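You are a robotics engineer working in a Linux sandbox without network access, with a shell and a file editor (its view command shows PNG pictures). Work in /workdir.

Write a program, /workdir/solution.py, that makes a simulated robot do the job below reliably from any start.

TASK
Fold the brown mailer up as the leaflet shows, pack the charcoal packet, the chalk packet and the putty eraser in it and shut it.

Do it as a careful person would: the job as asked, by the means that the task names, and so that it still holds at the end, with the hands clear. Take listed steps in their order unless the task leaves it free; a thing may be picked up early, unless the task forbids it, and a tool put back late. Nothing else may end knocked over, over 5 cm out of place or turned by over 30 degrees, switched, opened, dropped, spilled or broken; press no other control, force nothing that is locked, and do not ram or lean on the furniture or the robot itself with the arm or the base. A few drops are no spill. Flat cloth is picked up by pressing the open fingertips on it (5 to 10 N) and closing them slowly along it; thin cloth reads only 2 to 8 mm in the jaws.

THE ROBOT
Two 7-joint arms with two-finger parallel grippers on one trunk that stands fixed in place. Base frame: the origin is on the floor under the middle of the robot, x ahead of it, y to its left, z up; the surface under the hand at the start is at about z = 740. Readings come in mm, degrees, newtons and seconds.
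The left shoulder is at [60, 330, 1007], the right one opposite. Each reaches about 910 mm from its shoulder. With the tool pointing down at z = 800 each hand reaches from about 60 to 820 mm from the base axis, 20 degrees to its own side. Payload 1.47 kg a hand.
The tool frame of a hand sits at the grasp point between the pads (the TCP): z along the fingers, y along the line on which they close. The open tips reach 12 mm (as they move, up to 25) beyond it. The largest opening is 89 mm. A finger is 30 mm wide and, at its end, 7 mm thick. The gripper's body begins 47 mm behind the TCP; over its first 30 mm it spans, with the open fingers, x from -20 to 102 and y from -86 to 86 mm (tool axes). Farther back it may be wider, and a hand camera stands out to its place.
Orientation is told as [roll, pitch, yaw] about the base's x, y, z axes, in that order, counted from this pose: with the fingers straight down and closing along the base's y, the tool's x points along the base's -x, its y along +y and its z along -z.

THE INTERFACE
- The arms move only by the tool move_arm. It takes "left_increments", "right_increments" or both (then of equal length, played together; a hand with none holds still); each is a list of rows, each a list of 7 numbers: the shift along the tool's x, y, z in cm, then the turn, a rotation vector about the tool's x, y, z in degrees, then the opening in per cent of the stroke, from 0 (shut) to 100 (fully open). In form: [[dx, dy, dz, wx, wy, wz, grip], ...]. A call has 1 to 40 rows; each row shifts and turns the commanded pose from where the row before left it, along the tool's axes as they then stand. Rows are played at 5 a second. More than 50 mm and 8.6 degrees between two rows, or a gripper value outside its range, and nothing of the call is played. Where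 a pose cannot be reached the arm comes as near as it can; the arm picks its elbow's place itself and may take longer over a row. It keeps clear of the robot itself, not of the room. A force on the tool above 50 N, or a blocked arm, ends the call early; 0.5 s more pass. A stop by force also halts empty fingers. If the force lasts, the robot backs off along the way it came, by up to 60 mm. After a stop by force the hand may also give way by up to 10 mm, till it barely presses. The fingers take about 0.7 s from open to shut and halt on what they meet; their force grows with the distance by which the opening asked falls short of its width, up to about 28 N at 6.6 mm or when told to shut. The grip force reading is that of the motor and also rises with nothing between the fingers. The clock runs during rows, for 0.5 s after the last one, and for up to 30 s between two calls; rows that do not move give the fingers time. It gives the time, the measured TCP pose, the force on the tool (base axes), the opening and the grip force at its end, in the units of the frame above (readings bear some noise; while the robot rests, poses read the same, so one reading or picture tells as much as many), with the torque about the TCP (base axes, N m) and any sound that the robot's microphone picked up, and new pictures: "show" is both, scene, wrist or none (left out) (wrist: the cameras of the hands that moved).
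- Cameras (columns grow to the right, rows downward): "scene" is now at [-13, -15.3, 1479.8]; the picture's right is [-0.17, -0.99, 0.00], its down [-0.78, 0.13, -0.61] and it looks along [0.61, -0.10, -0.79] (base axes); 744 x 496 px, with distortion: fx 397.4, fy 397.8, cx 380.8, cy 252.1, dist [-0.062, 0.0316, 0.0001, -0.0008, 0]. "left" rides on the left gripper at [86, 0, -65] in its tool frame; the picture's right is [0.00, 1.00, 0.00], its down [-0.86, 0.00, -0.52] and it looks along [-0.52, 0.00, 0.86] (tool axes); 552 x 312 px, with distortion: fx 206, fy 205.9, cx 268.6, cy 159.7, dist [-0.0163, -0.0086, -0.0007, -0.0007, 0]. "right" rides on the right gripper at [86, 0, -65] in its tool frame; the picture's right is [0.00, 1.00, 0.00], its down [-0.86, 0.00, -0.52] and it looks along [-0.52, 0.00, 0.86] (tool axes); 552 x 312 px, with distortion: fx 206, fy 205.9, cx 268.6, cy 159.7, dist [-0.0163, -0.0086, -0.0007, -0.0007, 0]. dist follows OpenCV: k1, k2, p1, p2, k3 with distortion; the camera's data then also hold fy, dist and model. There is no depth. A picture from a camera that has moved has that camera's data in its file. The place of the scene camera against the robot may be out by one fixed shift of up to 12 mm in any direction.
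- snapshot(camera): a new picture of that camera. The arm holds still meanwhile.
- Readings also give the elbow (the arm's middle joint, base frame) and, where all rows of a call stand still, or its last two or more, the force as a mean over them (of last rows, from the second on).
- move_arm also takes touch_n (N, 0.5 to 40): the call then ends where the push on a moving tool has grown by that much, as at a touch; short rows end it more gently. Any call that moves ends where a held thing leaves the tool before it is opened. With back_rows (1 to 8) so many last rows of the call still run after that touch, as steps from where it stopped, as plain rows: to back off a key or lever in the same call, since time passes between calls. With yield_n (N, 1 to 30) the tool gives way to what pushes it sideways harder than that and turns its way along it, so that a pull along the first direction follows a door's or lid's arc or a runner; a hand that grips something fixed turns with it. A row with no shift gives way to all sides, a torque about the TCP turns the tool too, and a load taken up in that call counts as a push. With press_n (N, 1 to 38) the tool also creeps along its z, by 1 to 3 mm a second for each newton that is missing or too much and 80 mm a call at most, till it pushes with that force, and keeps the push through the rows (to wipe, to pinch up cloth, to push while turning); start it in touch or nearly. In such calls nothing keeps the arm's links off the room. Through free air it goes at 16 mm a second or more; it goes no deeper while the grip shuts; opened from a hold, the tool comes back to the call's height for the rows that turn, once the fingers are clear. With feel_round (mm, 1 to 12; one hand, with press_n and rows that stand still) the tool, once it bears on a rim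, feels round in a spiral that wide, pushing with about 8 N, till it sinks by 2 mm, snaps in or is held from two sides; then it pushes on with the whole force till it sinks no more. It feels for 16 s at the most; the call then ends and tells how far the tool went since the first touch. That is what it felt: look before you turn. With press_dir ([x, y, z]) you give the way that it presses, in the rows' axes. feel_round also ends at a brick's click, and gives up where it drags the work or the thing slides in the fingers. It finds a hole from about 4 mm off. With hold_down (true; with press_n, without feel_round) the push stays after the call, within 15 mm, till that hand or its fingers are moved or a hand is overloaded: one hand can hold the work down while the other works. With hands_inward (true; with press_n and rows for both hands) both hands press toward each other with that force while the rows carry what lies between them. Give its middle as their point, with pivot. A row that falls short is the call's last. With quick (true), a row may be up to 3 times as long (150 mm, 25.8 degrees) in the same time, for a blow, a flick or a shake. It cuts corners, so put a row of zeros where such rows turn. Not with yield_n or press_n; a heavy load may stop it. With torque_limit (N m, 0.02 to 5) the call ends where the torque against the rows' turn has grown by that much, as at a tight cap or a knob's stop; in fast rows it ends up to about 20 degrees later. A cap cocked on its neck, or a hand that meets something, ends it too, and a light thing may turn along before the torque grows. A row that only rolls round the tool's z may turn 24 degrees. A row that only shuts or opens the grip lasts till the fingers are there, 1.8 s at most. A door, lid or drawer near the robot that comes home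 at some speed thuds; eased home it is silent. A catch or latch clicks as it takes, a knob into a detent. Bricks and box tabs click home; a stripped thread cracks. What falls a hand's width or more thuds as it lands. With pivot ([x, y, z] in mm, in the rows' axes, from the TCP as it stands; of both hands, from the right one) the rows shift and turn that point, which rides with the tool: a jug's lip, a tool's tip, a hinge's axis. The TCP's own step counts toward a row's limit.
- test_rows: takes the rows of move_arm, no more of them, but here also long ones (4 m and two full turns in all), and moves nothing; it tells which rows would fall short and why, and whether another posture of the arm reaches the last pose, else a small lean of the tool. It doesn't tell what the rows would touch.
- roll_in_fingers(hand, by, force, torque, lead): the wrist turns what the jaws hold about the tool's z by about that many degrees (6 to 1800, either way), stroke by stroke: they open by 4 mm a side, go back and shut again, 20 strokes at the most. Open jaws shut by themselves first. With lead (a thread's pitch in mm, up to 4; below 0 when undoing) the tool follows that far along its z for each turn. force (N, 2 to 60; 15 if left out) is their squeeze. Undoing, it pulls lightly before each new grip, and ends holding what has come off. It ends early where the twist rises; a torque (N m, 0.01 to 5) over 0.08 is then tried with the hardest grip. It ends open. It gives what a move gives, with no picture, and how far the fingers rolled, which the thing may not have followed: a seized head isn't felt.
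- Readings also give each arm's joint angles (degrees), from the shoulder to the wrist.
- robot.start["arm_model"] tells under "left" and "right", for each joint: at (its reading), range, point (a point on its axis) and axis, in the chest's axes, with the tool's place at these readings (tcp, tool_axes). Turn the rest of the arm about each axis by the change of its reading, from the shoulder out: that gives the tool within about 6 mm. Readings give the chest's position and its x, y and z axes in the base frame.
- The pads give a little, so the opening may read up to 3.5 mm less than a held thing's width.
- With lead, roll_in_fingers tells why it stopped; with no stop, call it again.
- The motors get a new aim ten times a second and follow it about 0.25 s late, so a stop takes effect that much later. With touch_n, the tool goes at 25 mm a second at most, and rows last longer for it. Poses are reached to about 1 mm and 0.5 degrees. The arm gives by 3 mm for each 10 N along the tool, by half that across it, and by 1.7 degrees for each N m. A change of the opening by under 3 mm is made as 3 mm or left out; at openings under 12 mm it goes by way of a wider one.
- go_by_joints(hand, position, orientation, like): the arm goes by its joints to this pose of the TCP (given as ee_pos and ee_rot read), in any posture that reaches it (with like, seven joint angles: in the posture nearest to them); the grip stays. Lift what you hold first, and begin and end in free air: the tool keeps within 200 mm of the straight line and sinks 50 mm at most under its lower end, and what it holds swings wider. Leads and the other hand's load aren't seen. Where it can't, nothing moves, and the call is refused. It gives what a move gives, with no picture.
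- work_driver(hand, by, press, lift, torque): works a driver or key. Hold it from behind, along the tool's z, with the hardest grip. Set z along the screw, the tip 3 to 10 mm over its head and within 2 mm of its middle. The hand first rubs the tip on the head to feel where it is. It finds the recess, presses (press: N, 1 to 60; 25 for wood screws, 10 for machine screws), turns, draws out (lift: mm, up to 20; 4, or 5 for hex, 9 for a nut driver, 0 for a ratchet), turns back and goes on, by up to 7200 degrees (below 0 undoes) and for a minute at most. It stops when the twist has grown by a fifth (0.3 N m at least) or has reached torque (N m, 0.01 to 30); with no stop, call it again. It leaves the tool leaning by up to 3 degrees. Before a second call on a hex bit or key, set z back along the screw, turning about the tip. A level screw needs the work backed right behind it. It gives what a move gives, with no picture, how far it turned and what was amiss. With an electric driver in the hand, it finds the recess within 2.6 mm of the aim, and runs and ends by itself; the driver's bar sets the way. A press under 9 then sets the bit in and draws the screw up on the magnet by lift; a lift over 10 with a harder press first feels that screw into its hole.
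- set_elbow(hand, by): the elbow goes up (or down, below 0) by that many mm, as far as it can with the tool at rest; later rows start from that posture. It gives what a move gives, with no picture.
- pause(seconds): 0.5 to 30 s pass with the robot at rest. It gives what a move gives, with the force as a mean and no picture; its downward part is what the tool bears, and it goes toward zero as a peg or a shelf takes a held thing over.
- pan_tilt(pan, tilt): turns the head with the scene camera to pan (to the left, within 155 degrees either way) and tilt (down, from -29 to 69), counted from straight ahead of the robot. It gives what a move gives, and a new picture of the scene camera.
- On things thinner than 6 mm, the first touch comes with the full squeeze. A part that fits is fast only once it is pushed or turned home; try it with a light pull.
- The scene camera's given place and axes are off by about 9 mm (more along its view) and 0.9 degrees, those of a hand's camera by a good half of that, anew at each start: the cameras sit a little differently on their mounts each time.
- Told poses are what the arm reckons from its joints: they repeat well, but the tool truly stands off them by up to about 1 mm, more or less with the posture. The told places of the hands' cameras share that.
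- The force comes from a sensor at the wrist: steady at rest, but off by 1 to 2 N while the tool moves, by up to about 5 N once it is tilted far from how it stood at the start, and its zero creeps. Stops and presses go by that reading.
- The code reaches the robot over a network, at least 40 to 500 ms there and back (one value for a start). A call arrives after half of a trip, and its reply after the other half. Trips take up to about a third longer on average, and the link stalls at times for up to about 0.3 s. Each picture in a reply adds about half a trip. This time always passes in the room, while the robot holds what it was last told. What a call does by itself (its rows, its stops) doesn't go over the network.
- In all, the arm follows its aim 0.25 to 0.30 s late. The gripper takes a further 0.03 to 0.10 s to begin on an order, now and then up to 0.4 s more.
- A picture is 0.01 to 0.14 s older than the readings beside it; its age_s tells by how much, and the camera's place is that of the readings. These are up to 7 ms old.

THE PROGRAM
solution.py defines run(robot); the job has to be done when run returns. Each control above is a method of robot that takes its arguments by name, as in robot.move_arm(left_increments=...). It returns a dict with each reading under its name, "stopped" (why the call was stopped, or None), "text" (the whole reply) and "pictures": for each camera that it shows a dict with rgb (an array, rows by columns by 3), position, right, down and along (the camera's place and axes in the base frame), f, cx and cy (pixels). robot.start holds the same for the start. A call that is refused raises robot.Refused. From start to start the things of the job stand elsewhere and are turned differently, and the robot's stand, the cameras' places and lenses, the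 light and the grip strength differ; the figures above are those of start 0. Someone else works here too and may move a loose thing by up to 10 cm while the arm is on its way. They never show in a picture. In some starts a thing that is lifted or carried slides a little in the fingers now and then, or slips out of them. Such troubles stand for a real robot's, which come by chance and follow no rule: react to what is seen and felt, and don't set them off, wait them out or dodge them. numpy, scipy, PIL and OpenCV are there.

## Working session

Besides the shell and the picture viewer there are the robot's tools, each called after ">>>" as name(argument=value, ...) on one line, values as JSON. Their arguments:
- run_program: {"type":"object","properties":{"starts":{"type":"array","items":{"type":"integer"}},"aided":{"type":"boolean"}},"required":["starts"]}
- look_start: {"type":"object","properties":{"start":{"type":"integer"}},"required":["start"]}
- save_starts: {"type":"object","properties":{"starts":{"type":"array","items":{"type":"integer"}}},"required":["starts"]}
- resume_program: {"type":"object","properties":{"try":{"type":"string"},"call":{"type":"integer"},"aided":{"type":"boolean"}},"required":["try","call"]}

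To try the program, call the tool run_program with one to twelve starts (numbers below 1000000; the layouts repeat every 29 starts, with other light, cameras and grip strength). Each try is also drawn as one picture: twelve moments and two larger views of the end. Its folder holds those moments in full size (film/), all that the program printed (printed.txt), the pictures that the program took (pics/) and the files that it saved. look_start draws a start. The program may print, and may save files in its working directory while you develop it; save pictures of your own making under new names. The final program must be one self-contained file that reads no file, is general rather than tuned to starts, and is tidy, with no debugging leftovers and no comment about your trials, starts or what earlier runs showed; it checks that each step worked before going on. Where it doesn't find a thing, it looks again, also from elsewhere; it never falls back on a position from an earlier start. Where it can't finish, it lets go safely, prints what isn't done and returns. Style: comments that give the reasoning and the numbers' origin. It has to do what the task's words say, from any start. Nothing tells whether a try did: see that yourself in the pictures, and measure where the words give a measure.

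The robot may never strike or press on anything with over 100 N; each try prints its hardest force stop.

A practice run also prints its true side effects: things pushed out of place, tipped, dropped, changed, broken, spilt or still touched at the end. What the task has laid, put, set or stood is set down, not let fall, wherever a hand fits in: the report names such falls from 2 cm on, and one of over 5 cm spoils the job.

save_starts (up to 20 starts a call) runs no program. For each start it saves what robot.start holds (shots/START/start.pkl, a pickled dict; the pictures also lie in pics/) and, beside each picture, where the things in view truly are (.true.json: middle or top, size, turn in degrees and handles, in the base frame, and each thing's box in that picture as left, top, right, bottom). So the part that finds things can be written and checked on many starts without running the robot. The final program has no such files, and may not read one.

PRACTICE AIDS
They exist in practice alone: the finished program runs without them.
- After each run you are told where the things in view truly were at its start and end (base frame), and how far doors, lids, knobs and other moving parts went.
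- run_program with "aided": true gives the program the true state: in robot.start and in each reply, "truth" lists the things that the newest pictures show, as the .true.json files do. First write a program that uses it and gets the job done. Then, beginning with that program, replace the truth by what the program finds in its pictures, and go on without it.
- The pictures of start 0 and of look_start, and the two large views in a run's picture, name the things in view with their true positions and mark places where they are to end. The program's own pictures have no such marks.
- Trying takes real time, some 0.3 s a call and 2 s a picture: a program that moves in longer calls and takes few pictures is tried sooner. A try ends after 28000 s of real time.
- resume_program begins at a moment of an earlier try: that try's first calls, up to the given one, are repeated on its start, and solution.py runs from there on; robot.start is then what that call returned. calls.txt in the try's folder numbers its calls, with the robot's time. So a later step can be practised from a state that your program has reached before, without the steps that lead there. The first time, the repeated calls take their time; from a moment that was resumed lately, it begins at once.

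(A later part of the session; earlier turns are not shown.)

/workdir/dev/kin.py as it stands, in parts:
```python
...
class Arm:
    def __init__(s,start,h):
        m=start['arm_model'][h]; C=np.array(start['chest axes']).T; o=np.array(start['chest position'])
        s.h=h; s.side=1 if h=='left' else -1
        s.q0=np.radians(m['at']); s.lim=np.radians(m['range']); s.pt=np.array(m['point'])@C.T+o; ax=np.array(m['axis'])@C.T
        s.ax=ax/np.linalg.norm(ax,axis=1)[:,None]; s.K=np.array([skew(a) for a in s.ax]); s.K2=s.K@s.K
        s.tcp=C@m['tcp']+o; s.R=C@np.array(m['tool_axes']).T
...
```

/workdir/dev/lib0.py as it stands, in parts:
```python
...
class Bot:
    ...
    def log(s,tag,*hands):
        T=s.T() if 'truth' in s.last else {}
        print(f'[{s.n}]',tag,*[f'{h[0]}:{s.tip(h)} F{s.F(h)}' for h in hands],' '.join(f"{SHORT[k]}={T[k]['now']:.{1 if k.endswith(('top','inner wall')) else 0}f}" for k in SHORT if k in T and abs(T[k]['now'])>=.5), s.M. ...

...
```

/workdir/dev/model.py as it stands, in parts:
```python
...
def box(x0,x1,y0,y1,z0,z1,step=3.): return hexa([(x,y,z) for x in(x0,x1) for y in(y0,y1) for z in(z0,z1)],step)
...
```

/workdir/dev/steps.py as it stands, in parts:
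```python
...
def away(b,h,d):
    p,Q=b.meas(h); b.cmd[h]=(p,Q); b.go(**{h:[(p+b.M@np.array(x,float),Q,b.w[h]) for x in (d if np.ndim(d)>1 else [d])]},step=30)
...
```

View /tmp/a.png

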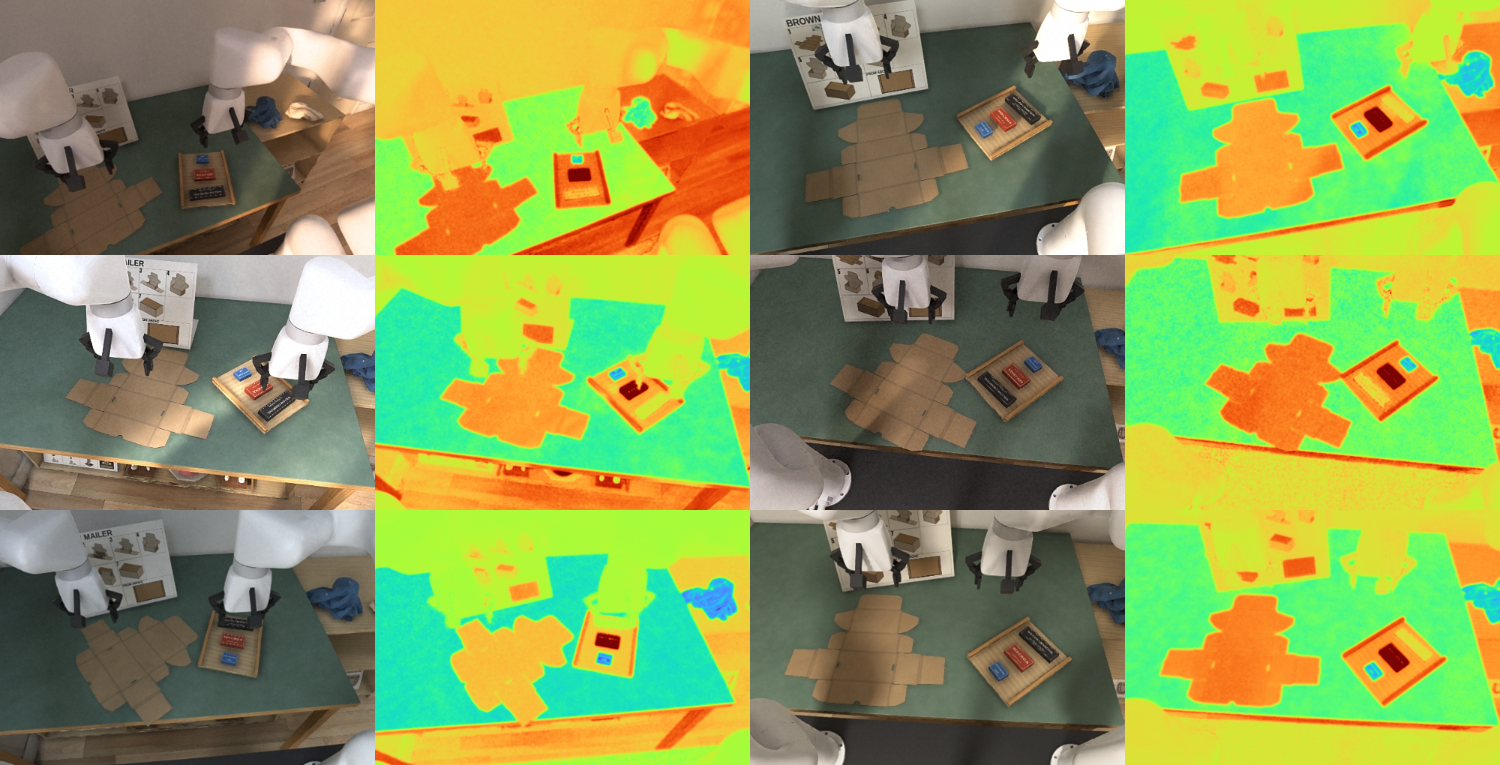

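```bash
cd /workdir && mkdir -p src && cat > src/0_head.py <<'E'
"""Fold the brown mailer up, pack the three goods in it and shut it.

Lengths are in mm, angles in degrees, forces in N.

Most places are given in the mailer's frame: the origin lies on the table under
the middle of the base panel, u runs to the right, v toward the lid and w up.
Strokes are written for the right hand and the right half of the mailer, and
are mirrored (side = -1) for the left.
"""
import re
from collections import namedtuple

import cv2
import numpy as np
from scipy.spatial.transform import Rotation

RIGHT, LEFT = 1, -1
UP = np.array([0., 0., 1.])


class Trouble(Exception):
    """A step did not work out."""


# ------------------------------------------------------------------ rotations

def skew(a):
    return np.array([[0, -a[2], a[1]], [a[2], 0, -a[0]], [-a[1], a[0], 0]])


def turn(axis, degrees):
    k = skew(np.divide(axis, np.linalg.norm(axis)))
    a = np.radians(degrees)
    return np.eye(3) + np.sin(a) * k + (1 - np.cos(a)) * k @ k


def rx(degrees):
    return turn((1, 0, 0), degrees)


def ry(degrees):
    return turn((0, 1, 0), degrees)


def rz(degrees):
    return turn((0, 0, 1), degrees)


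def rotation_vector(matrix):
    return Rotation.from_matrix(matrix).as_rotvec(degrees=True)


def wrap(degrees, period=360):
    return (degrees + period / 2) % period - period / 2


# The tool's axes at roll = pitch = yaw = 0.
TOOL_DOWN = np.diag([-1., 1., -1.])


def down(camera):
    """The tool pointing down, with its camera toward this azimuth."""
    return rz(camera + 180) @ TOOL_DOWN


def lean(azimuth, degrees, camera):
    """As down(camera), with the gripper's body then tipped toward the azimuth."""
    return turn(rz(azimuth)[:, 1], degrees) @ down(camera)


E
cat > src/1_mailer.py <<'E'
# ----------------------------------------------------------------- the mailer

CARD = 3.0        # thickness of the card; the creases run in its middle plane
HALF_DEPTH = 51.5  # from the middle of the base to the front and back creases

Panel = namedtuple('Panel', 'parent hinge axis outline')


def rectangle(u0, u1, v0, v1):
    return [(u0, v0), (u1, v0), (u1, v1), (u0, v1)]


def cut_pattern():
    """The flat blank, measured in hand-camera pictures. Panels that come in
    pairs are named (name, side). A crease's angle is 0 when flat, 90 when folded."""
    panels = {
        'base': Panel(None, None, None, rectangle(-93.2, 93.2, -51.5, 51.5)),
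        'front': Panel('base', (0, -51.5), (-1, 0, 0), rectangle(-89.9, 89.9, -124.3, -51.5)),
        'back': Panel('base', (0, 51.5), (1, 0, 0), rectangle(-89.9, 89.9, 51.5, 124.5)),
        'lid': Panel('back', (0, 124.5), (1, 0, 0), rectangle(-82, 82, 124.5, 224)),
        'tuck': Panel('lid', (0, 224), (1, 0, 0),
                      [(-78, 224), (78, 224), (78, 276), (64, 291), (-64, 291), (-78, 276)])}
    ear = [(89.9, 54.8), (138, 54.8), (138, 107), (114, 122.6), (89.9, 122.6)]
    wing = [(82, 128.8), (103, 132.7), (118, 141), (133, 154), (147, 171), (147, 196), (82, 217)]
    for side in (RIGHT, LEFT):
        for name, parent, hinge, outline in (
                ('back ear', 'back', 89.9, ear),
                ('front ear', 'front', 89.9, [(u, -v) for u, v in ear]),
                ('wing', 'lid', 82, wing),
                ('outer', 'base', 93.2, rectangle(93.2, 166.3, -53.2, 53.2)),
                ('top', ('outer', side), 166.3, rectangle(166.3, 173, -49.7, 49.7)),
                ('inner', ('top', side), 173,
                 [(173, -49.7), (243.6, -46), (243.6, 46), (173, 49.7)])):
            panels[name, side] = Panel(parent, (side * hinge, 0), (0, -side, 0),
                                       [(side * u, v) for u, v in outline])
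    return panels


PANELS = cut_pattern()


def panel_frames(angles):
    """For each panel, the turn and shift from the flat blank to where it is folded."""
    frames = {'base': (np.eye(3), np.zeros(3))}
    for name, panel in PANELS.items():
        if panel.parent:
            rot, shift = frames[panel.parent]
            if angles.get(name):
                fold = turn(panel.axis, angles[name])
                hinge = np.array([*panel.hinge, CARD / 2])
                rot, shift = rot @ fold, shift + rot @ (hinge - fold @ hinge)
            frames[name] = rot, shift
    return frames


def on(angles, name, u, v, w=0.):
    """Where the point (u, v, w) of the flat blank gets to with that panel.
    w = 0 is the face that lay on the table, the outside of the box."""
    rot, shift = panel_frames(angles)[name]
    return rot @ (u, v, w) + shift


class Mailer:
    """What is known of the mailer: its place, its heading and its creases' angles."""

    def __init__(self, origin, yaw, angles=None):
        self.origin, self.yaw = np.array(origin, float), yaw
        self.angles = dict(angles or {})

    def copy(self):
        return Mailer(self.origin, self.yaw, self.angles)

    def to_base(self, points):
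        return self.origin + np.asarray(points, float) @ rz(self.yaw).T

    def from_base(self, points):
        return (np.asarray(points, float) - self.origin) @ rz(self.yaw)

    def frames(self):
        """The panels' turns and shifts into the robot's base frame, stacked."""
        rots, shifts = zip(*panel_frames(self.angles).values())
        return rz(self.yaw) @ np.array(rots), self.to_base(shifts)

    def faces(self):
        """The corners of both faces of every panel, in the base frame."""
        return [np.array([(u, v, w) for u, v in panel.outline]) @ rot.T + shift
                for panel, rot, shift in zip(PANELS.values(), *self.frames())
                for w in (0, CARD)]


def edge_samples():
    """Points every 7 mm along the panels' edges: panel number, place, direction."""
    numbers, places, directions = [], [], []
    for number, panel in enumerate(PANELS.values()):
        corners = np.array([(u, v, 0.) for u, v in panel.outline])
        for a, b in zip(corners, np.roll(corners, -1, 0)):
            length = np.linalg.norm(b - a)
            # Corners are blurred in a picture, so the last 5 mm are left out.
            for along in np.arange(5, length - 4.9, 7):
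                numbers.append(number)
                places.append(a + (b - a) * along / length)
                directions.append((b - a) / length)
    return np.array(numbers), np.array(places), np.array(directions)


EDGE_PANEL, EDGE_PLACE, EDGE_DIRECTION = edge_samples()


def edge_points(mailer, which, places):
    rots, shifts = mailer.frames()
    return np.einsum('nij,nj->ni', rots[EDGE_PANEL[which]], places) + shifts[EDGE_PANEL[which]]


E
cat > src/2_vision.py <<'E'
# --------------------------------------------------------------------- seeing

def sample(image, points):
    """The image between its pixels, at an array of (column, row)."""
    grid = np.asarray(points, np.float32).reshape(len(points), -1, 2)
    values = cv2.remap(np.asarray(image, np.float32), grid, None, cv2.INTER_LINEAR)
    return values.reshape(np.shape(points)[:-1] + np.shape(image)[2:])


def fill(shape, polygons):
    mask = np.zeros(shape, np.uint8)
    for polygon in polygons:
        cv2.fillPoly(mask, [np.round(np.clip(polygon, -3e3, 3e3) * 16).astype(np.int32)], 1, shift=4)
    return mask


def disc(radius):
    return cv2.getStructuringElement(cv2.MORPH_ELLIPSE, (2 * radius + 1,) * 2)


class View:
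    """One picture, with its pixels sorted into card, table and anything else.

    Colour is judged by log(R/G) and log(B/G), which a shadow leaves alone, and
    counted from the table's green in the same picture, which takes out the
    camera's colour cast. Card then lies near (0.35, -0.15), and whatever is
    white, grey or black near (0.17, 0.11)."""

    def __init__(self, picture, error):
        self.picture = picture
        self.error = error  # of the camera's mount: shift (mm), turn (degrees), in its own axes
        self.axes = np.array([picture['right'], picture['down'], picture['along']], float).T
        self.rgb = cv2.GaussianBlur(np.asarray(picture['rgb'], np.float32), (0, 0), 0.7) + 4
        red, blue = (np.log(self.rgb[..., i] / self.rgb[..., 1]) for i in (0, 2))
        greenness = np.clip(-0.1 - red - blue, 0, 0.2) * (red < 0.05)
        counts, reds, blues = np.histogram2d(red.ravel(), blue.ravel(), 60, [(-.5, .1), (-.4, .2)],
                                             weights=greenness.ravel())
        i, j = np.unravel_index(cv2.GaussianBlur(counts, (0, 0), 2.5).argmax(), counts.shape)
        self.red, self.blue = red - reds[i:i + 2].mean(), blue - blues[j:j + 2].mean()
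        self.table = (np.abs(self.red + 0.02) < 0.12) & (np.abs(self.blue + 0.03) < 0.11)
        self.card = (self.red > 0.24) & (self.red < 0.62) & (self.blue < -0.03)

    def camera(self):
        return (self.picture['position'] + self.axes @ self.error[:3],
                self.axes @ Rotation.from_rotvec(self.error[3:], degrees=True).as_matrix())

    def project(self, points):
        position, axes = self.camera()
        local = (np.asarray(points, float) - position) @ axes
        # Far outside the picture the lens formula would fold back into it.
        x, y = (np.clip(local[..., i] / np.maximum(local[..., 2], 1), -1.6, 1.6) for i in (0, 1))
        p = self.picture
        k1, k2, p1, p2, k3 = p.get('dist', (0,) * 5)
        r2 = x * x + y * y
        radial = 1 + r2 * (k1 + r2 * (k2 + r2 * k3))
        x, y = (x * radial + 2 * p1 * x * y + p2 * (r2 + 2 * x * x),
                y * radial + 2 * p2 * x * y + p1 * (r2 + 2 * y * y))
        return np.stack([p['f'] * x + p['cx'], p.get('fy', p['f']) * y + p['cy']], -1)

    def silhouette(self, mailer):
        return fill(self.card.shape, [self.project(face) for face in mailer.faces()])

    def cast(self, points, z):
        """Where the camera's rays through the points meet the level z."""
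        position, _ = self.camera()
        rays = np.asarray(points, float) - position
        return position + rays * ((z - position[2]) / rays[..., 2:])


class Chart:
    """A level grid to look at pictures from above: rows run along x, columns along y."""

    def __init__(self, middle, half_size, pitch):
        self.corner, self.pitch = np.array(middle[:2]) - half_size, pitch
        x, y = (self.corner[i] + np.arange(0, 2 * half_size[i], pitch) for i in (0, 1))
        self.points = np.stack(np.broadcast_arrays(x[:, None], y[None, :], middle[2]), -1)

    def warp(self, view, image):
        return sample(image, view.project(self.points))

    def cells(self, points):
        return ((np.asarray(points)[..., :2] - self.corner) / self.pitch)[..., ::-1]

    def place(self, cells):
        return self.corner + np.asarray(cells)[..., ::-1] * self.pitch


def search_mailer(view, guess, radius, turns):
    """The place and heading, to a few mm, at which the mailer's silhouette
    covers most card and is ringed by most table."""
    span = 340  # the blank ends 300 mm from the middle of its base
    whole = Chart(guess.origin, np.full(2, span + radius), 4)
    stamp = Chart(guess.origin, np.full(2, span), 4)
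    evidence = whole.warp(view, view.card * 1. - view.table)
    best, best_score = None, -np.inf
    for angle in turns:
        trial = Mailer(guess.origin, guess.yaw + angle, guess.angles)
        inside = fill(stamp.points.shape[:2],
                      [stamp.cells(view.cast(face, guess.origin[2])) for face in trial.faces()])
        pattern = 2. * inside - cv2.dilate(inside, disc(5))
        scores = cv2.matchTemplate(evidence, pattern.astype(np.float32), cv2.TM_CCORR)
        _, score, _, cell = cv2.minMaxLoc(scores)
        if score > best_score:
            trial.origin[:2] = whole.place(cell) + span
            best, best_score = trial, score
    return best


def match_edges(view, mailer, reach):
    """Pair the model's silhouette edges with steps from card to table, up to
    reach pixels away. Gives the samples' numbers, their places on the blank,
    the edges' normals in the picture and how far along these the steps lie."""
    which = np.arange(len(EDGE_PANEL))
    low, high, ahead = (view.project(edge_points(mailer, which, EDGE_PLACE + extra))
                        for extra in (0, UP * CARD, EDGE_DIRECTION))
    normal = (ahead - low) @ [[0, 1], [-1, 0]]
    normal /= np.linalg.norm(normal, axis=1, keepdims=True) + 1e-9
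    mask = view.silhouette(mailer)
    normal[sample(mask, low + 3 * normal) > sample(mask, low - 3 * normal)] *= -1
    # Of the two rims of a cut edge, the outer one makes the silhouette.
    upper = ((high - low) * normal).sum(1) > 0
    pixel = np.where(upper[:, None], high, low)

    def across(image, offsets):
        return sample(image, pixel[:, None] + normal[:, None] * np.array(offsets)[:, None])

    clear = (across(mask, (1.7, 3, 4.5)).max(1) < 0.5) & (across(mask, (-1.5, -3)).min(1) > 0.5)
    offsets = np.arange(-reach - 3, reach + 3.1, 0.5)
    card, table, red = (across(image, offsets) for image in (view.card, view.table, view.red))
    # A step has card 2.5 to 3 px before it, table as far behind it, and passes
    # the colour half way between the two in its middle.
    n = len(offsets) - 12
    half = (red[:, :n] + red[:, 12:]) / 2
    before, after = red[:, 6:n + 6] - half, red[:, 7:n + 7] - half
    step = ((card[:, :n] + card[:, 1:n + 1] > 1) & (table[:, 11:n + 11] + table[:, 12:] > 1)
            & (before >= 0) & (after < 0))
    found = offsets[6:n + 6] + 0.5 * before / np.maximum(before - after, 1e-6)
    nearest = np.where(step, np.abs(found), np.inf).argmin(1)
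    keep = clear & step.any(1)
    distance = (pixel * normal).sum(1) + found[which, nearest]
    places = EDGE_PLACE + upper[:, None] * UP * CARD
    return which[keep], places[keep], normal[keep], distance[keep]


Fit = namedtuple('Fit', 'mailers count spread sigma')


def fit_mailers(sightings, creases=None, errors=(), reaches=(8, 5, 3, 2, 2)):
    """Lay the model's edges onto those in the pictures (Gauss-Newton, with
    outliers weighted down).

    sightings: (mailer, its views) for each place at which it was seen.
    creases: the angles to fit as well, each with how unsure it is.
    errors: camera errors to fit as well (in place), each with how unsure it is.
    Gives the fitted mailers, the number of edge points that agree, their spread
    in pixels, and how unsure the first mailer's x, y, yaw and creases remain."""
    creases = creases or {}
    mailers = [mailer.copy() for mailer, _ in sightings]
    unknowns = []  # (container, key, uncertainty)
    for mailer in mailers:
        unknowns += [(mailer.origin, 0, 15), (mailer.origin, 1, 15), (vars(mailer), 'yaw', 6)]
        for name, unsure in creases.items():
            mailer.angles.setdefault(name, 0)
            unknowns.append((mailer.angles, name, unsure))
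    unknowns += [(error, i, unsure[i // 3]) for error, unsure in errors for i in range(6)]
    prior = np.array([where[key] for where, key, _ in unknowns], float)
    stiffness = np.array([unsure for _, _, unsure in unknowns], float) ** -2

    def misses():
        return np.concatenate([
            (view.project(edge_points(mailer, which, places)) * normal).sum(1) - distance
            for mailer, view, (which, places, normal, distance) in pairs])

    for reach in reaches:
        pairs = [(mailer, view, match_edges(view, mailer, reach))
                 for mailer, (_, views) in zip(mailers, sightings) for view in views]
        miss = misses()
        slopes = np.empty((len(miss), len(unknowns)))
        for i, (where, key, _) in enumerate(unknowns):
            where[key] += 0.05
            slopes[:, i] = (misses() - miss) / 0.05
            where[key] -= 0.05
        drift = np.array([where[key] for where, key, _ in unknowns]) - prior
        change = np.zeros(len(unknowns))
        for scale in np.geomspace(reach, 0.7, 6):
            # Neighbouring points err alike, so each counts as good to 1 px only.
            weights = 1 / (1 + ((miss + slopes @ change) / scale) ** 2)
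            system = slopes.T * weights @ slopes + np.diag(stiffness)
            change = -np.linalg.solve(system, slopes.T @ (weights * miss) + stiffness * drift)
        for (where, key, _), amount in zip(unknowns, change):
            where[key] += amount
    left = np.abs(miss + slopes @ change)
    sigma = dict(zip(['x', 'y', 'yaw', *creases], np.sqrt(np.diag(np.linalg.inv(system)))))
    return Fit(mailers, int((left < 1.2).sum()), np.median(left) if len(left) else np.inf, sigma)


E
cat > /tmp/t.py <<'E'
import pickle,json,time
for f in('0_head','1_mailer','2_vision'): exec(open(f'/workdir/src/{f}.py').read())
np.set_printoptions(precision=1,suppress=True,linewidth=200)
for n in range(0,29):
    s=pickle.load(open(f'/workdir/shots/{n}/start.pkl','rb')); m=[t for t in json.load(open(f'/workdir/shots/{n}/pics/000_scene.true.json'))['things'] if t['name']=='brown mailer'][0]
    t0=time.time(); err=np.zeros(6); v=View(s['pictures']['scene'],err)
    g=search_mailer(v,Mailer((450,100,740),-90),350,range(-180,180,5)); t1=time.time()
    f=fit_mailers([(g,[v])]); f2=fit_mailers([(f.mailers[0],[v])],errors=[(err,(8,.6))]); M=f.mailers[0]
    print(n,(g.origin-m['centre'])[:2],(M.origin-m['centre'])[:2],round(wrap(M.yaw-m['yaw']),1),f.count,round(f.spread,2),'|',f2.count,round(f2.spread,2),err,round(t1-t0,1),round(time.time()-t1,1))
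E
python3 /tmp/t.py
```

```text
0 [24.  8.] [19.6  5.5] 0.9 119 0.7 | 173 0.18 [-1.3  0.6  5.7 -0.5  0.1 -0.1] 0.2 0.0
1 [ 0. -5.] [-0.1 -7.1] -1.0 108 0.88 | 196 0.18 [-0.2  6.9 16.5 -0.1 -0.3  0.2] 0.2 0.0
2 [4. 6.] [2.9 5.8] 0.2 127 0.73 | 176 0.21 [-2.1  5.6  8.5 -0.3  0.1 -0.1] 0.2 0.0
3 [ -2. -15.] [ -3.  -14.6] 0.8 180 0.4 | 206 0.17 [ 2.6  5.8  5.3  0.6 -0.7  0.6] 0.2 0.0
4 [ -2. -10.] [  0.6 -12.9] -0.8 201 0.23 | 207 0.17 [ 0.3  5.4  5.8  0.6 -0.1  0.1] 0.2 0.0
5 [ 6. -7.] [ 8.9 -9.9] 0.1 164 0.16 | 166 0.14 [ 0.7  2.   2.9  0.2 -0.2  0.1] 0.2 0.0
6 [ 7. -6.] [ 7.2 -4.5] 0.1 201 0.32 | 200 0.14 [ 0.8 -0.6 -3.1  0.2 -0.2  0.1] 0.2 0.0
7 [-7.  0.] [-9.2 -0.4] 1.0 72 1.2 | 180 0.18 [-1.3 12.1 21.3  0.4  0.3 -0.2] 0.2 0.0
8 [19.  9.] [19.8  6.7] 0.5 113 0.62 | 168 0.18 [ 0.  -2.   3.9 -0.8 -0.1  0.1] 0.2 0.0
9 [-11.   2.] [-10.8   4.5] -0.2 100 0.92 | 202 0.17 [-1.4  7.6 13.7  0.3  0.  -0. ] 0.2 0.0
10 [-3. -4.] [-3.7 -0.8] 0.5 145 0.19 | 150 0.16 [ 1.   1.2  2.5 -0.1 -0.3  0.3] 0.2 0.0
11 [14.  2.] [12.1  3.3] 0.8 74 1.14 | 183 0.19 [-0.9  6.3 16.5 -0.3 -0.   0. ] 0.2 0.0
12 [-10. -18.] [ -4.8 -12. ] -0.1 108 0.55 | 201 0.17 [  1.7  -3.7 -11.6   0.4  -0.5   0.3] 0.2 0.0
13 [0. 5.] [0.6 5.9] -0.8 165 0.2 | 171 0.17 [-1.7  3.5  3.3  0.4  0.4 -0.5] 0.2 0.0
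14 [-4. -7.] [-2.3 -6.4] -1.3 198 0.46 | 199 0.15 [ 0.2 -1.3 -4.1  0.2  0.  -0. ] 0.2 0.0
15 [-23. -14.] [-19.8 -13. ] 0.9 133 0.75 | 181 0.14 [ 2.3  3.3 -1.2  0.8 -0.5  0.4] 0.2 0.0
16 [36. -6.] [34.9 -1.2] -1.2 90 1.12 | 180 0.16 [-1.7  3.8 10.6 -0.9  0.1 -0.1] 0.2 0.0
17 [12. 13.] [12.  12.9] -0.5 167 0.64 | 194 0.17 [-1.9  2.5  7.4 -0.   0.5 -0.3] 0.2 0.1
18 [-6.  4.] [-4.1  7.4] 0.5 156 0.21 | 156 0.15 [-0.8  1.3 -0.1  0.3  0.2 -0.2] 0.2 0.0
19 [-1.  1.] [-2.3  3. ] -0.5 202 0.33 | 204 0.17 [-2.   1.4  2.   0.2  0.5 -0.4] 0.2 0.1
20 [ 5. 12.] [ 0.2 12.6] 1.4 129 0.86 | 201 0.22 [-0.4  7.2 14.8 -0.3 -0.3  0.3] 0.2 0.0
21 [ 14. -10.] [12.1 -9.5] -0.8 117 0.81 | 194 0.14 [ 0.   2.8 11.4 -0.8 -0.2  0.3] 0.2 0.0
22 [22. 14.] [19.6  9.7] 0.5 144 0.79 | 199 0.18 [-1.2  1.4  7.1 -0.6  0.1 -0.1] 0.2 0.0
23 [ 2. -4.] [ 1.9 -6. ] 0.7 155 0.64 | 193 0.15 [ 2.5  0.4 -3.2  0.3 -0.6  0.4] 0.2 0.0
24 [0. 1.] [ 0.6 -1.4] 1.4 201 0.29 | 203 0.15 [ 0.8 -0.  -1.7  0.2 -0.2  0.1] 0.2 0.0
25 [7. 4.] [4.6 6.3] -0.3 174 0.18 | 177 0.13 [-0.1  4.1  6.   0.3 -0.1  0. ] 0.2 0.0
26 [-8.  4.] [-7.1  5.6] -0.2 175 0.47 | 210 0.15 [-0.5  0.7 -3.8  0.7  0.3 -0.2] 0.2 0.0
27 [ 3. -5.] [ 3.5 -4.1] -0.2 208 0.44 | 209 0.14 [ 0.  -1.1 -4.4  0.2  0.1 -0.1] 0.2 0.0
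28 [1. 9.] [-1.   3.5] 0.5 150 0.38 | 154 0.14 [-0.9  2.1  5.1 -0.1  0.1 -0.1] 0.2 0.0
```

```bash
cd /workdir && ls -la . src dev && cat src/0_head.py src/1_mailer.py
```

```text
.:
total 580
drwxr-xr-x  8 agent agent   4096 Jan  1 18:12 .
drwxr-xr-x 22 root  root    4096 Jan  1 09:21 ..
drwxr-xr-x  2 agent agent   4096 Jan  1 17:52 dev
-rwxr-xr-x  1 agent agent    185 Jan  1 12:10 mk.sh
drwxr-xr-x  2 agent agent   4096 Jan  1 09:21 pics
drwxr-xr-x 63 agent agent   4096 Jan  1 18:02 runs
drwxr-xr-x 31 agent agent   4096 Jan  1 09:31 shots
-rw-r--r--  1 agent agent  25128 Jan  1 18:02 solution.py
drwxr-xr-x  2 agent agent   4096 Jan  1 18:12 src
drwxr-xr-x  3 agent agent   4096 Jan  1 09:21 start0
-rw-r--r--  1 agent agent    486 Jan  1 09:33 tab.py
-rw-r--r--  1 agent agent 508774 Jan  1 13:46 v.png

dev:
total 52
drwxr-xr-x 2 agent agent  4096 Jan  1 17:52 .
drwxr-xr-x 8 agent agent  4096 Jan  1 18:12 ..
-rw-r--r-- 1 agent agent   795 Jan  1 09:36 geo.py
-rw-r--r-- 1 agent agent  3187 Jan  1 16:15 kin.py
-rw-r--r-- 1 agent agent  6156 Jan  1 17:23 lib0.py
-rw-r--r-- 1 agent agent  5816 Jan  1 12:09 model.py
-rw-r--r-- 1 agent agent 13734 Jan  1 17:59 steps.py
-rw-r--r-- 1 agent agent   694 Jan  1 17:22 t.py

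src:
total 32
drwxr-xr-x 2 agent agent 4096 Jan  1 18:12 .
drwxr-xr-x 8 agent agent 4096 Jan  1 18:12 ..
-rw-r--r-- 1 agent agent 1719 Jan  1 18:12 0_head.py
-rw-r--r-- 1 agent agent 4825 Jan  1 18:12 1_mailer.py
-rw-r--r-- 1 agent agent 9868 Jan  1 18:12 2_vision.py
"""Fold the brown mailer up, pack the three goods in it and shut it.

Lengths are in mm, angles in degrees, forces in N.

Most places are given in the mailer's frame: the origin lies on the table under
the middle of the base panel, u runs to the right, v toward the lid and w up.
Strokes are written for the right hand and the right half of the mailer, and
are mirrored (side = -1) for the left.
"""
import re
from collections import namedtuple

import cv2
import numpy as np
from scipy.spatial.transform import Rotation

RIGHT, LEFT = 1, -1
UP = np.array([0., 0., 1.])


class Trouble(Exception):
    """A step did not work out."""


# ------------------------------------------------------------------ rotations

def skew(a):
    return np.array([[0, -a[2], a[1]], [a[2], 0, -a[0]], [-a[1], a[0], 0]])


def turn(axis, degrees):
    k = skew(np.divide(axis, np.linalg.norm(axis)))
    a = np.radians(degrees)
    return np.eye(3) + np.sin(a) * k + (1 - np.cos(a)) * k @ k


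def rx(degrees):
    return turn((1, 0, 0), degrees)


def ry(degrees):
    return turn((0, 1, 0), degrees)


def rz(degrees):
    return turn((0, 0, 1), degrees)


def rotation_vector(matrix):
    return Rotation.from_matrix(matrix).as_rotvec(degrees=True)


def wrap(degrees, period=360):
    return (degrees + period / 2) % period - period / 2


# The tool's axes at roll = pitch = yaw = 0.
TOOL_DOWN = np.diag([-1., 1., -1.])


def down(camera):
    """The tool pointing down, with its camera toward this azimuth."""
    return rz(camera + 180) @ TOOL_DOWN


def lean(azimuth, degrees, camera):
    """As down(camera), with the gripper's body then tipped toward the azimuth."""
    return turn(rz(azimuth)[:, 1], degrees) @ down(camera)


# ----------------------------------------------------------------- the mailer

CARD = 3.0        # thickness of the card; the creases run in its middle plane
HALF_DEPTH = 51.5  # from the middle of the base to the front and back creases

Panel = namedtuple('Panel', 'parent hinge axis outline')


def rectangle(u0, u1, v0, v1):
    return [(u0, v0), (u1, v0), (u1, v1), (u0, v1)]


def cut_pattern():
    """The flat blank, measured in hand-camera pictures. Panels that come in
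    pairs are named (name, side). A crease's angle is 0 when flat, 90 when folded."""
    panels = {
        'base': Panel(None, None, None, rectangle(-93.2, 93.2, -51.5, 51.5)),
        'front': Panel('base', (0, -51.5), (-1, 0, 0), rectangle(-89.9, 89.9, -124.3, -51.5)),
        'back': Panel('base', (0, 51.5), (1, 0, 0), rectangle(-89.9, 89.9, 51.5, 124.5)),
        'lid': Panel('back', (0, 124.5), (1, 0, 0), rectangle(-82, 82, 124.5, 224)),
        'tuck': Panel('lid', (0, 224), (1, 0, 0),
                      [(-78, 224), (78, 224), (78, 276), (64, 291), (-64, 291), (-78, 276)])}
    ear = [(89.9, 54.8), (138, 54.8), (138, 107), (114, 122.6), (89.9, 122.6)]
    wing = [(82, 128.8), (103, 132.7), (118, 141), (133, 154), (147, 171), (147, 196), (82, 217)]
    for side in (RIGHT, LEFT):
        for name, parent, hinge, outline in (
                ('back ear', 'back', 89.9, ear),
                ('front ear', 'front', 89.9, [(u, -v) for u, v in ear]),
                ('wing', 'lid', 82, wing),
                ('outer', 'base', 93.2, rectangle(93.2, 166.3, -53.2, 53.2)),
                ('top', ('outer', side), 166.3, rectangle(166.3, 173, -49.7, 49.7)),
                ('inner', ('top', side), 173,
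                 [(173, -49.7), (243.6, -46), (243.6, 46), (173, 49.7)])):
            panels[name, side] = Panel(parent, (side * hinge, 0), (0, -side, 0),
                                       [(side * u, v) for u, v in outline])
    return panels


PANELS = cut_pattern()


def panel_frames(angles):
    """For each panel, the turn and shift from the flat blank to where it is folded."""
    frames = {'base': (np.eye(3), np.zeros(3))}
    for name, panel in PANELS.items():
        if panel.parent:
            rot, shift = frames[panel.parent]
            if angles.get(name):
                fold = turn(panel.axis, angles[name])
                hinge = np.array([*panel.hinge, CARD / 2])
                rot, shift = rot @ fold, shift + rot @ (hinge - fold @ hinge)
            frames[name] = rot, shift
    return frames


def on(angles, name, u, v, w=0.):
    """Where the point (u, v, w) of the flat blank gets to with that panel.
    w = 0 is the face that lay on the table, the outside of the box."""
    rot, shift = panel_frames(angles)[name]
    return rot @ (u, v, w) + shift


class Mailer:
    """What is known of the mailer: its place, its heading and its creases' angles."""

    def __init__(self, origin, yaw, angles=None):
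        self.origin, self.yaw = np.array(origin, float), yaw
        self.angles = dict(angles or {})

    def copy(self):
        return Mailer(self.origin, self.yaw, self.angles)

    def to_base(self, points):
        return self.origin + np.asarray(points, float) @ rz(self.yaw).T

    def from_base(self, points):
        return (np.asarray(points, float) - self.origin) @ rz(self.yaw)

    def frames(self):
        """The panels' turns and shifts into the robot's base frame, stacked."""
        rots, shifts = zip(*panel_frames(self.angles).values())
        return rz(self.yaw) @ np.array(rots), self.to_base(shifts)

    def faces(self):
        """The corners of both faces of every panel, in the base frame."""
        return [np.array([(u, v, w) for u, v in panel.outline]) @ rot.T + shift
                for panel, rot, shift in zip(PANELS.values(), *self.frames())
                for w in (0, CARD)]


def edge_samples():
    """Points every 7 mm along the panels' edges: panel number, place, direction."""
    numbers, places, directions = [], [], []
    for number, panel in enumerate(PANELS.values()):
        corners = np.array([(u, v, 0.) for u, v in panel.outline])
        for a, b in zip(corners, np.roll(corners, -1, 0)):
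            length = np.linalg.norm(b - a)
            # Corners are blurred in a picture, so the last 5 mm are left out.
            for along in np.arange(5, length - 4.9, 7):
                numbers.append(number)
                places.append(a + (b - a) * along / length)
                directions.append((b - a) / length)
    return np.array(numbers), np.array(places), np.array(directions)


EDGE_PANEL, EDGE_PLACE, EDGE_DIRECTION = edge_samples()


def edge_points(mailer, which, places):
    rots, shifts = mailer.frames()
    return np.einsum('nij,nj->ni', rots[EDGE_PANEL[which]], places) + shifts[EDGE_PANEL[which]]
```

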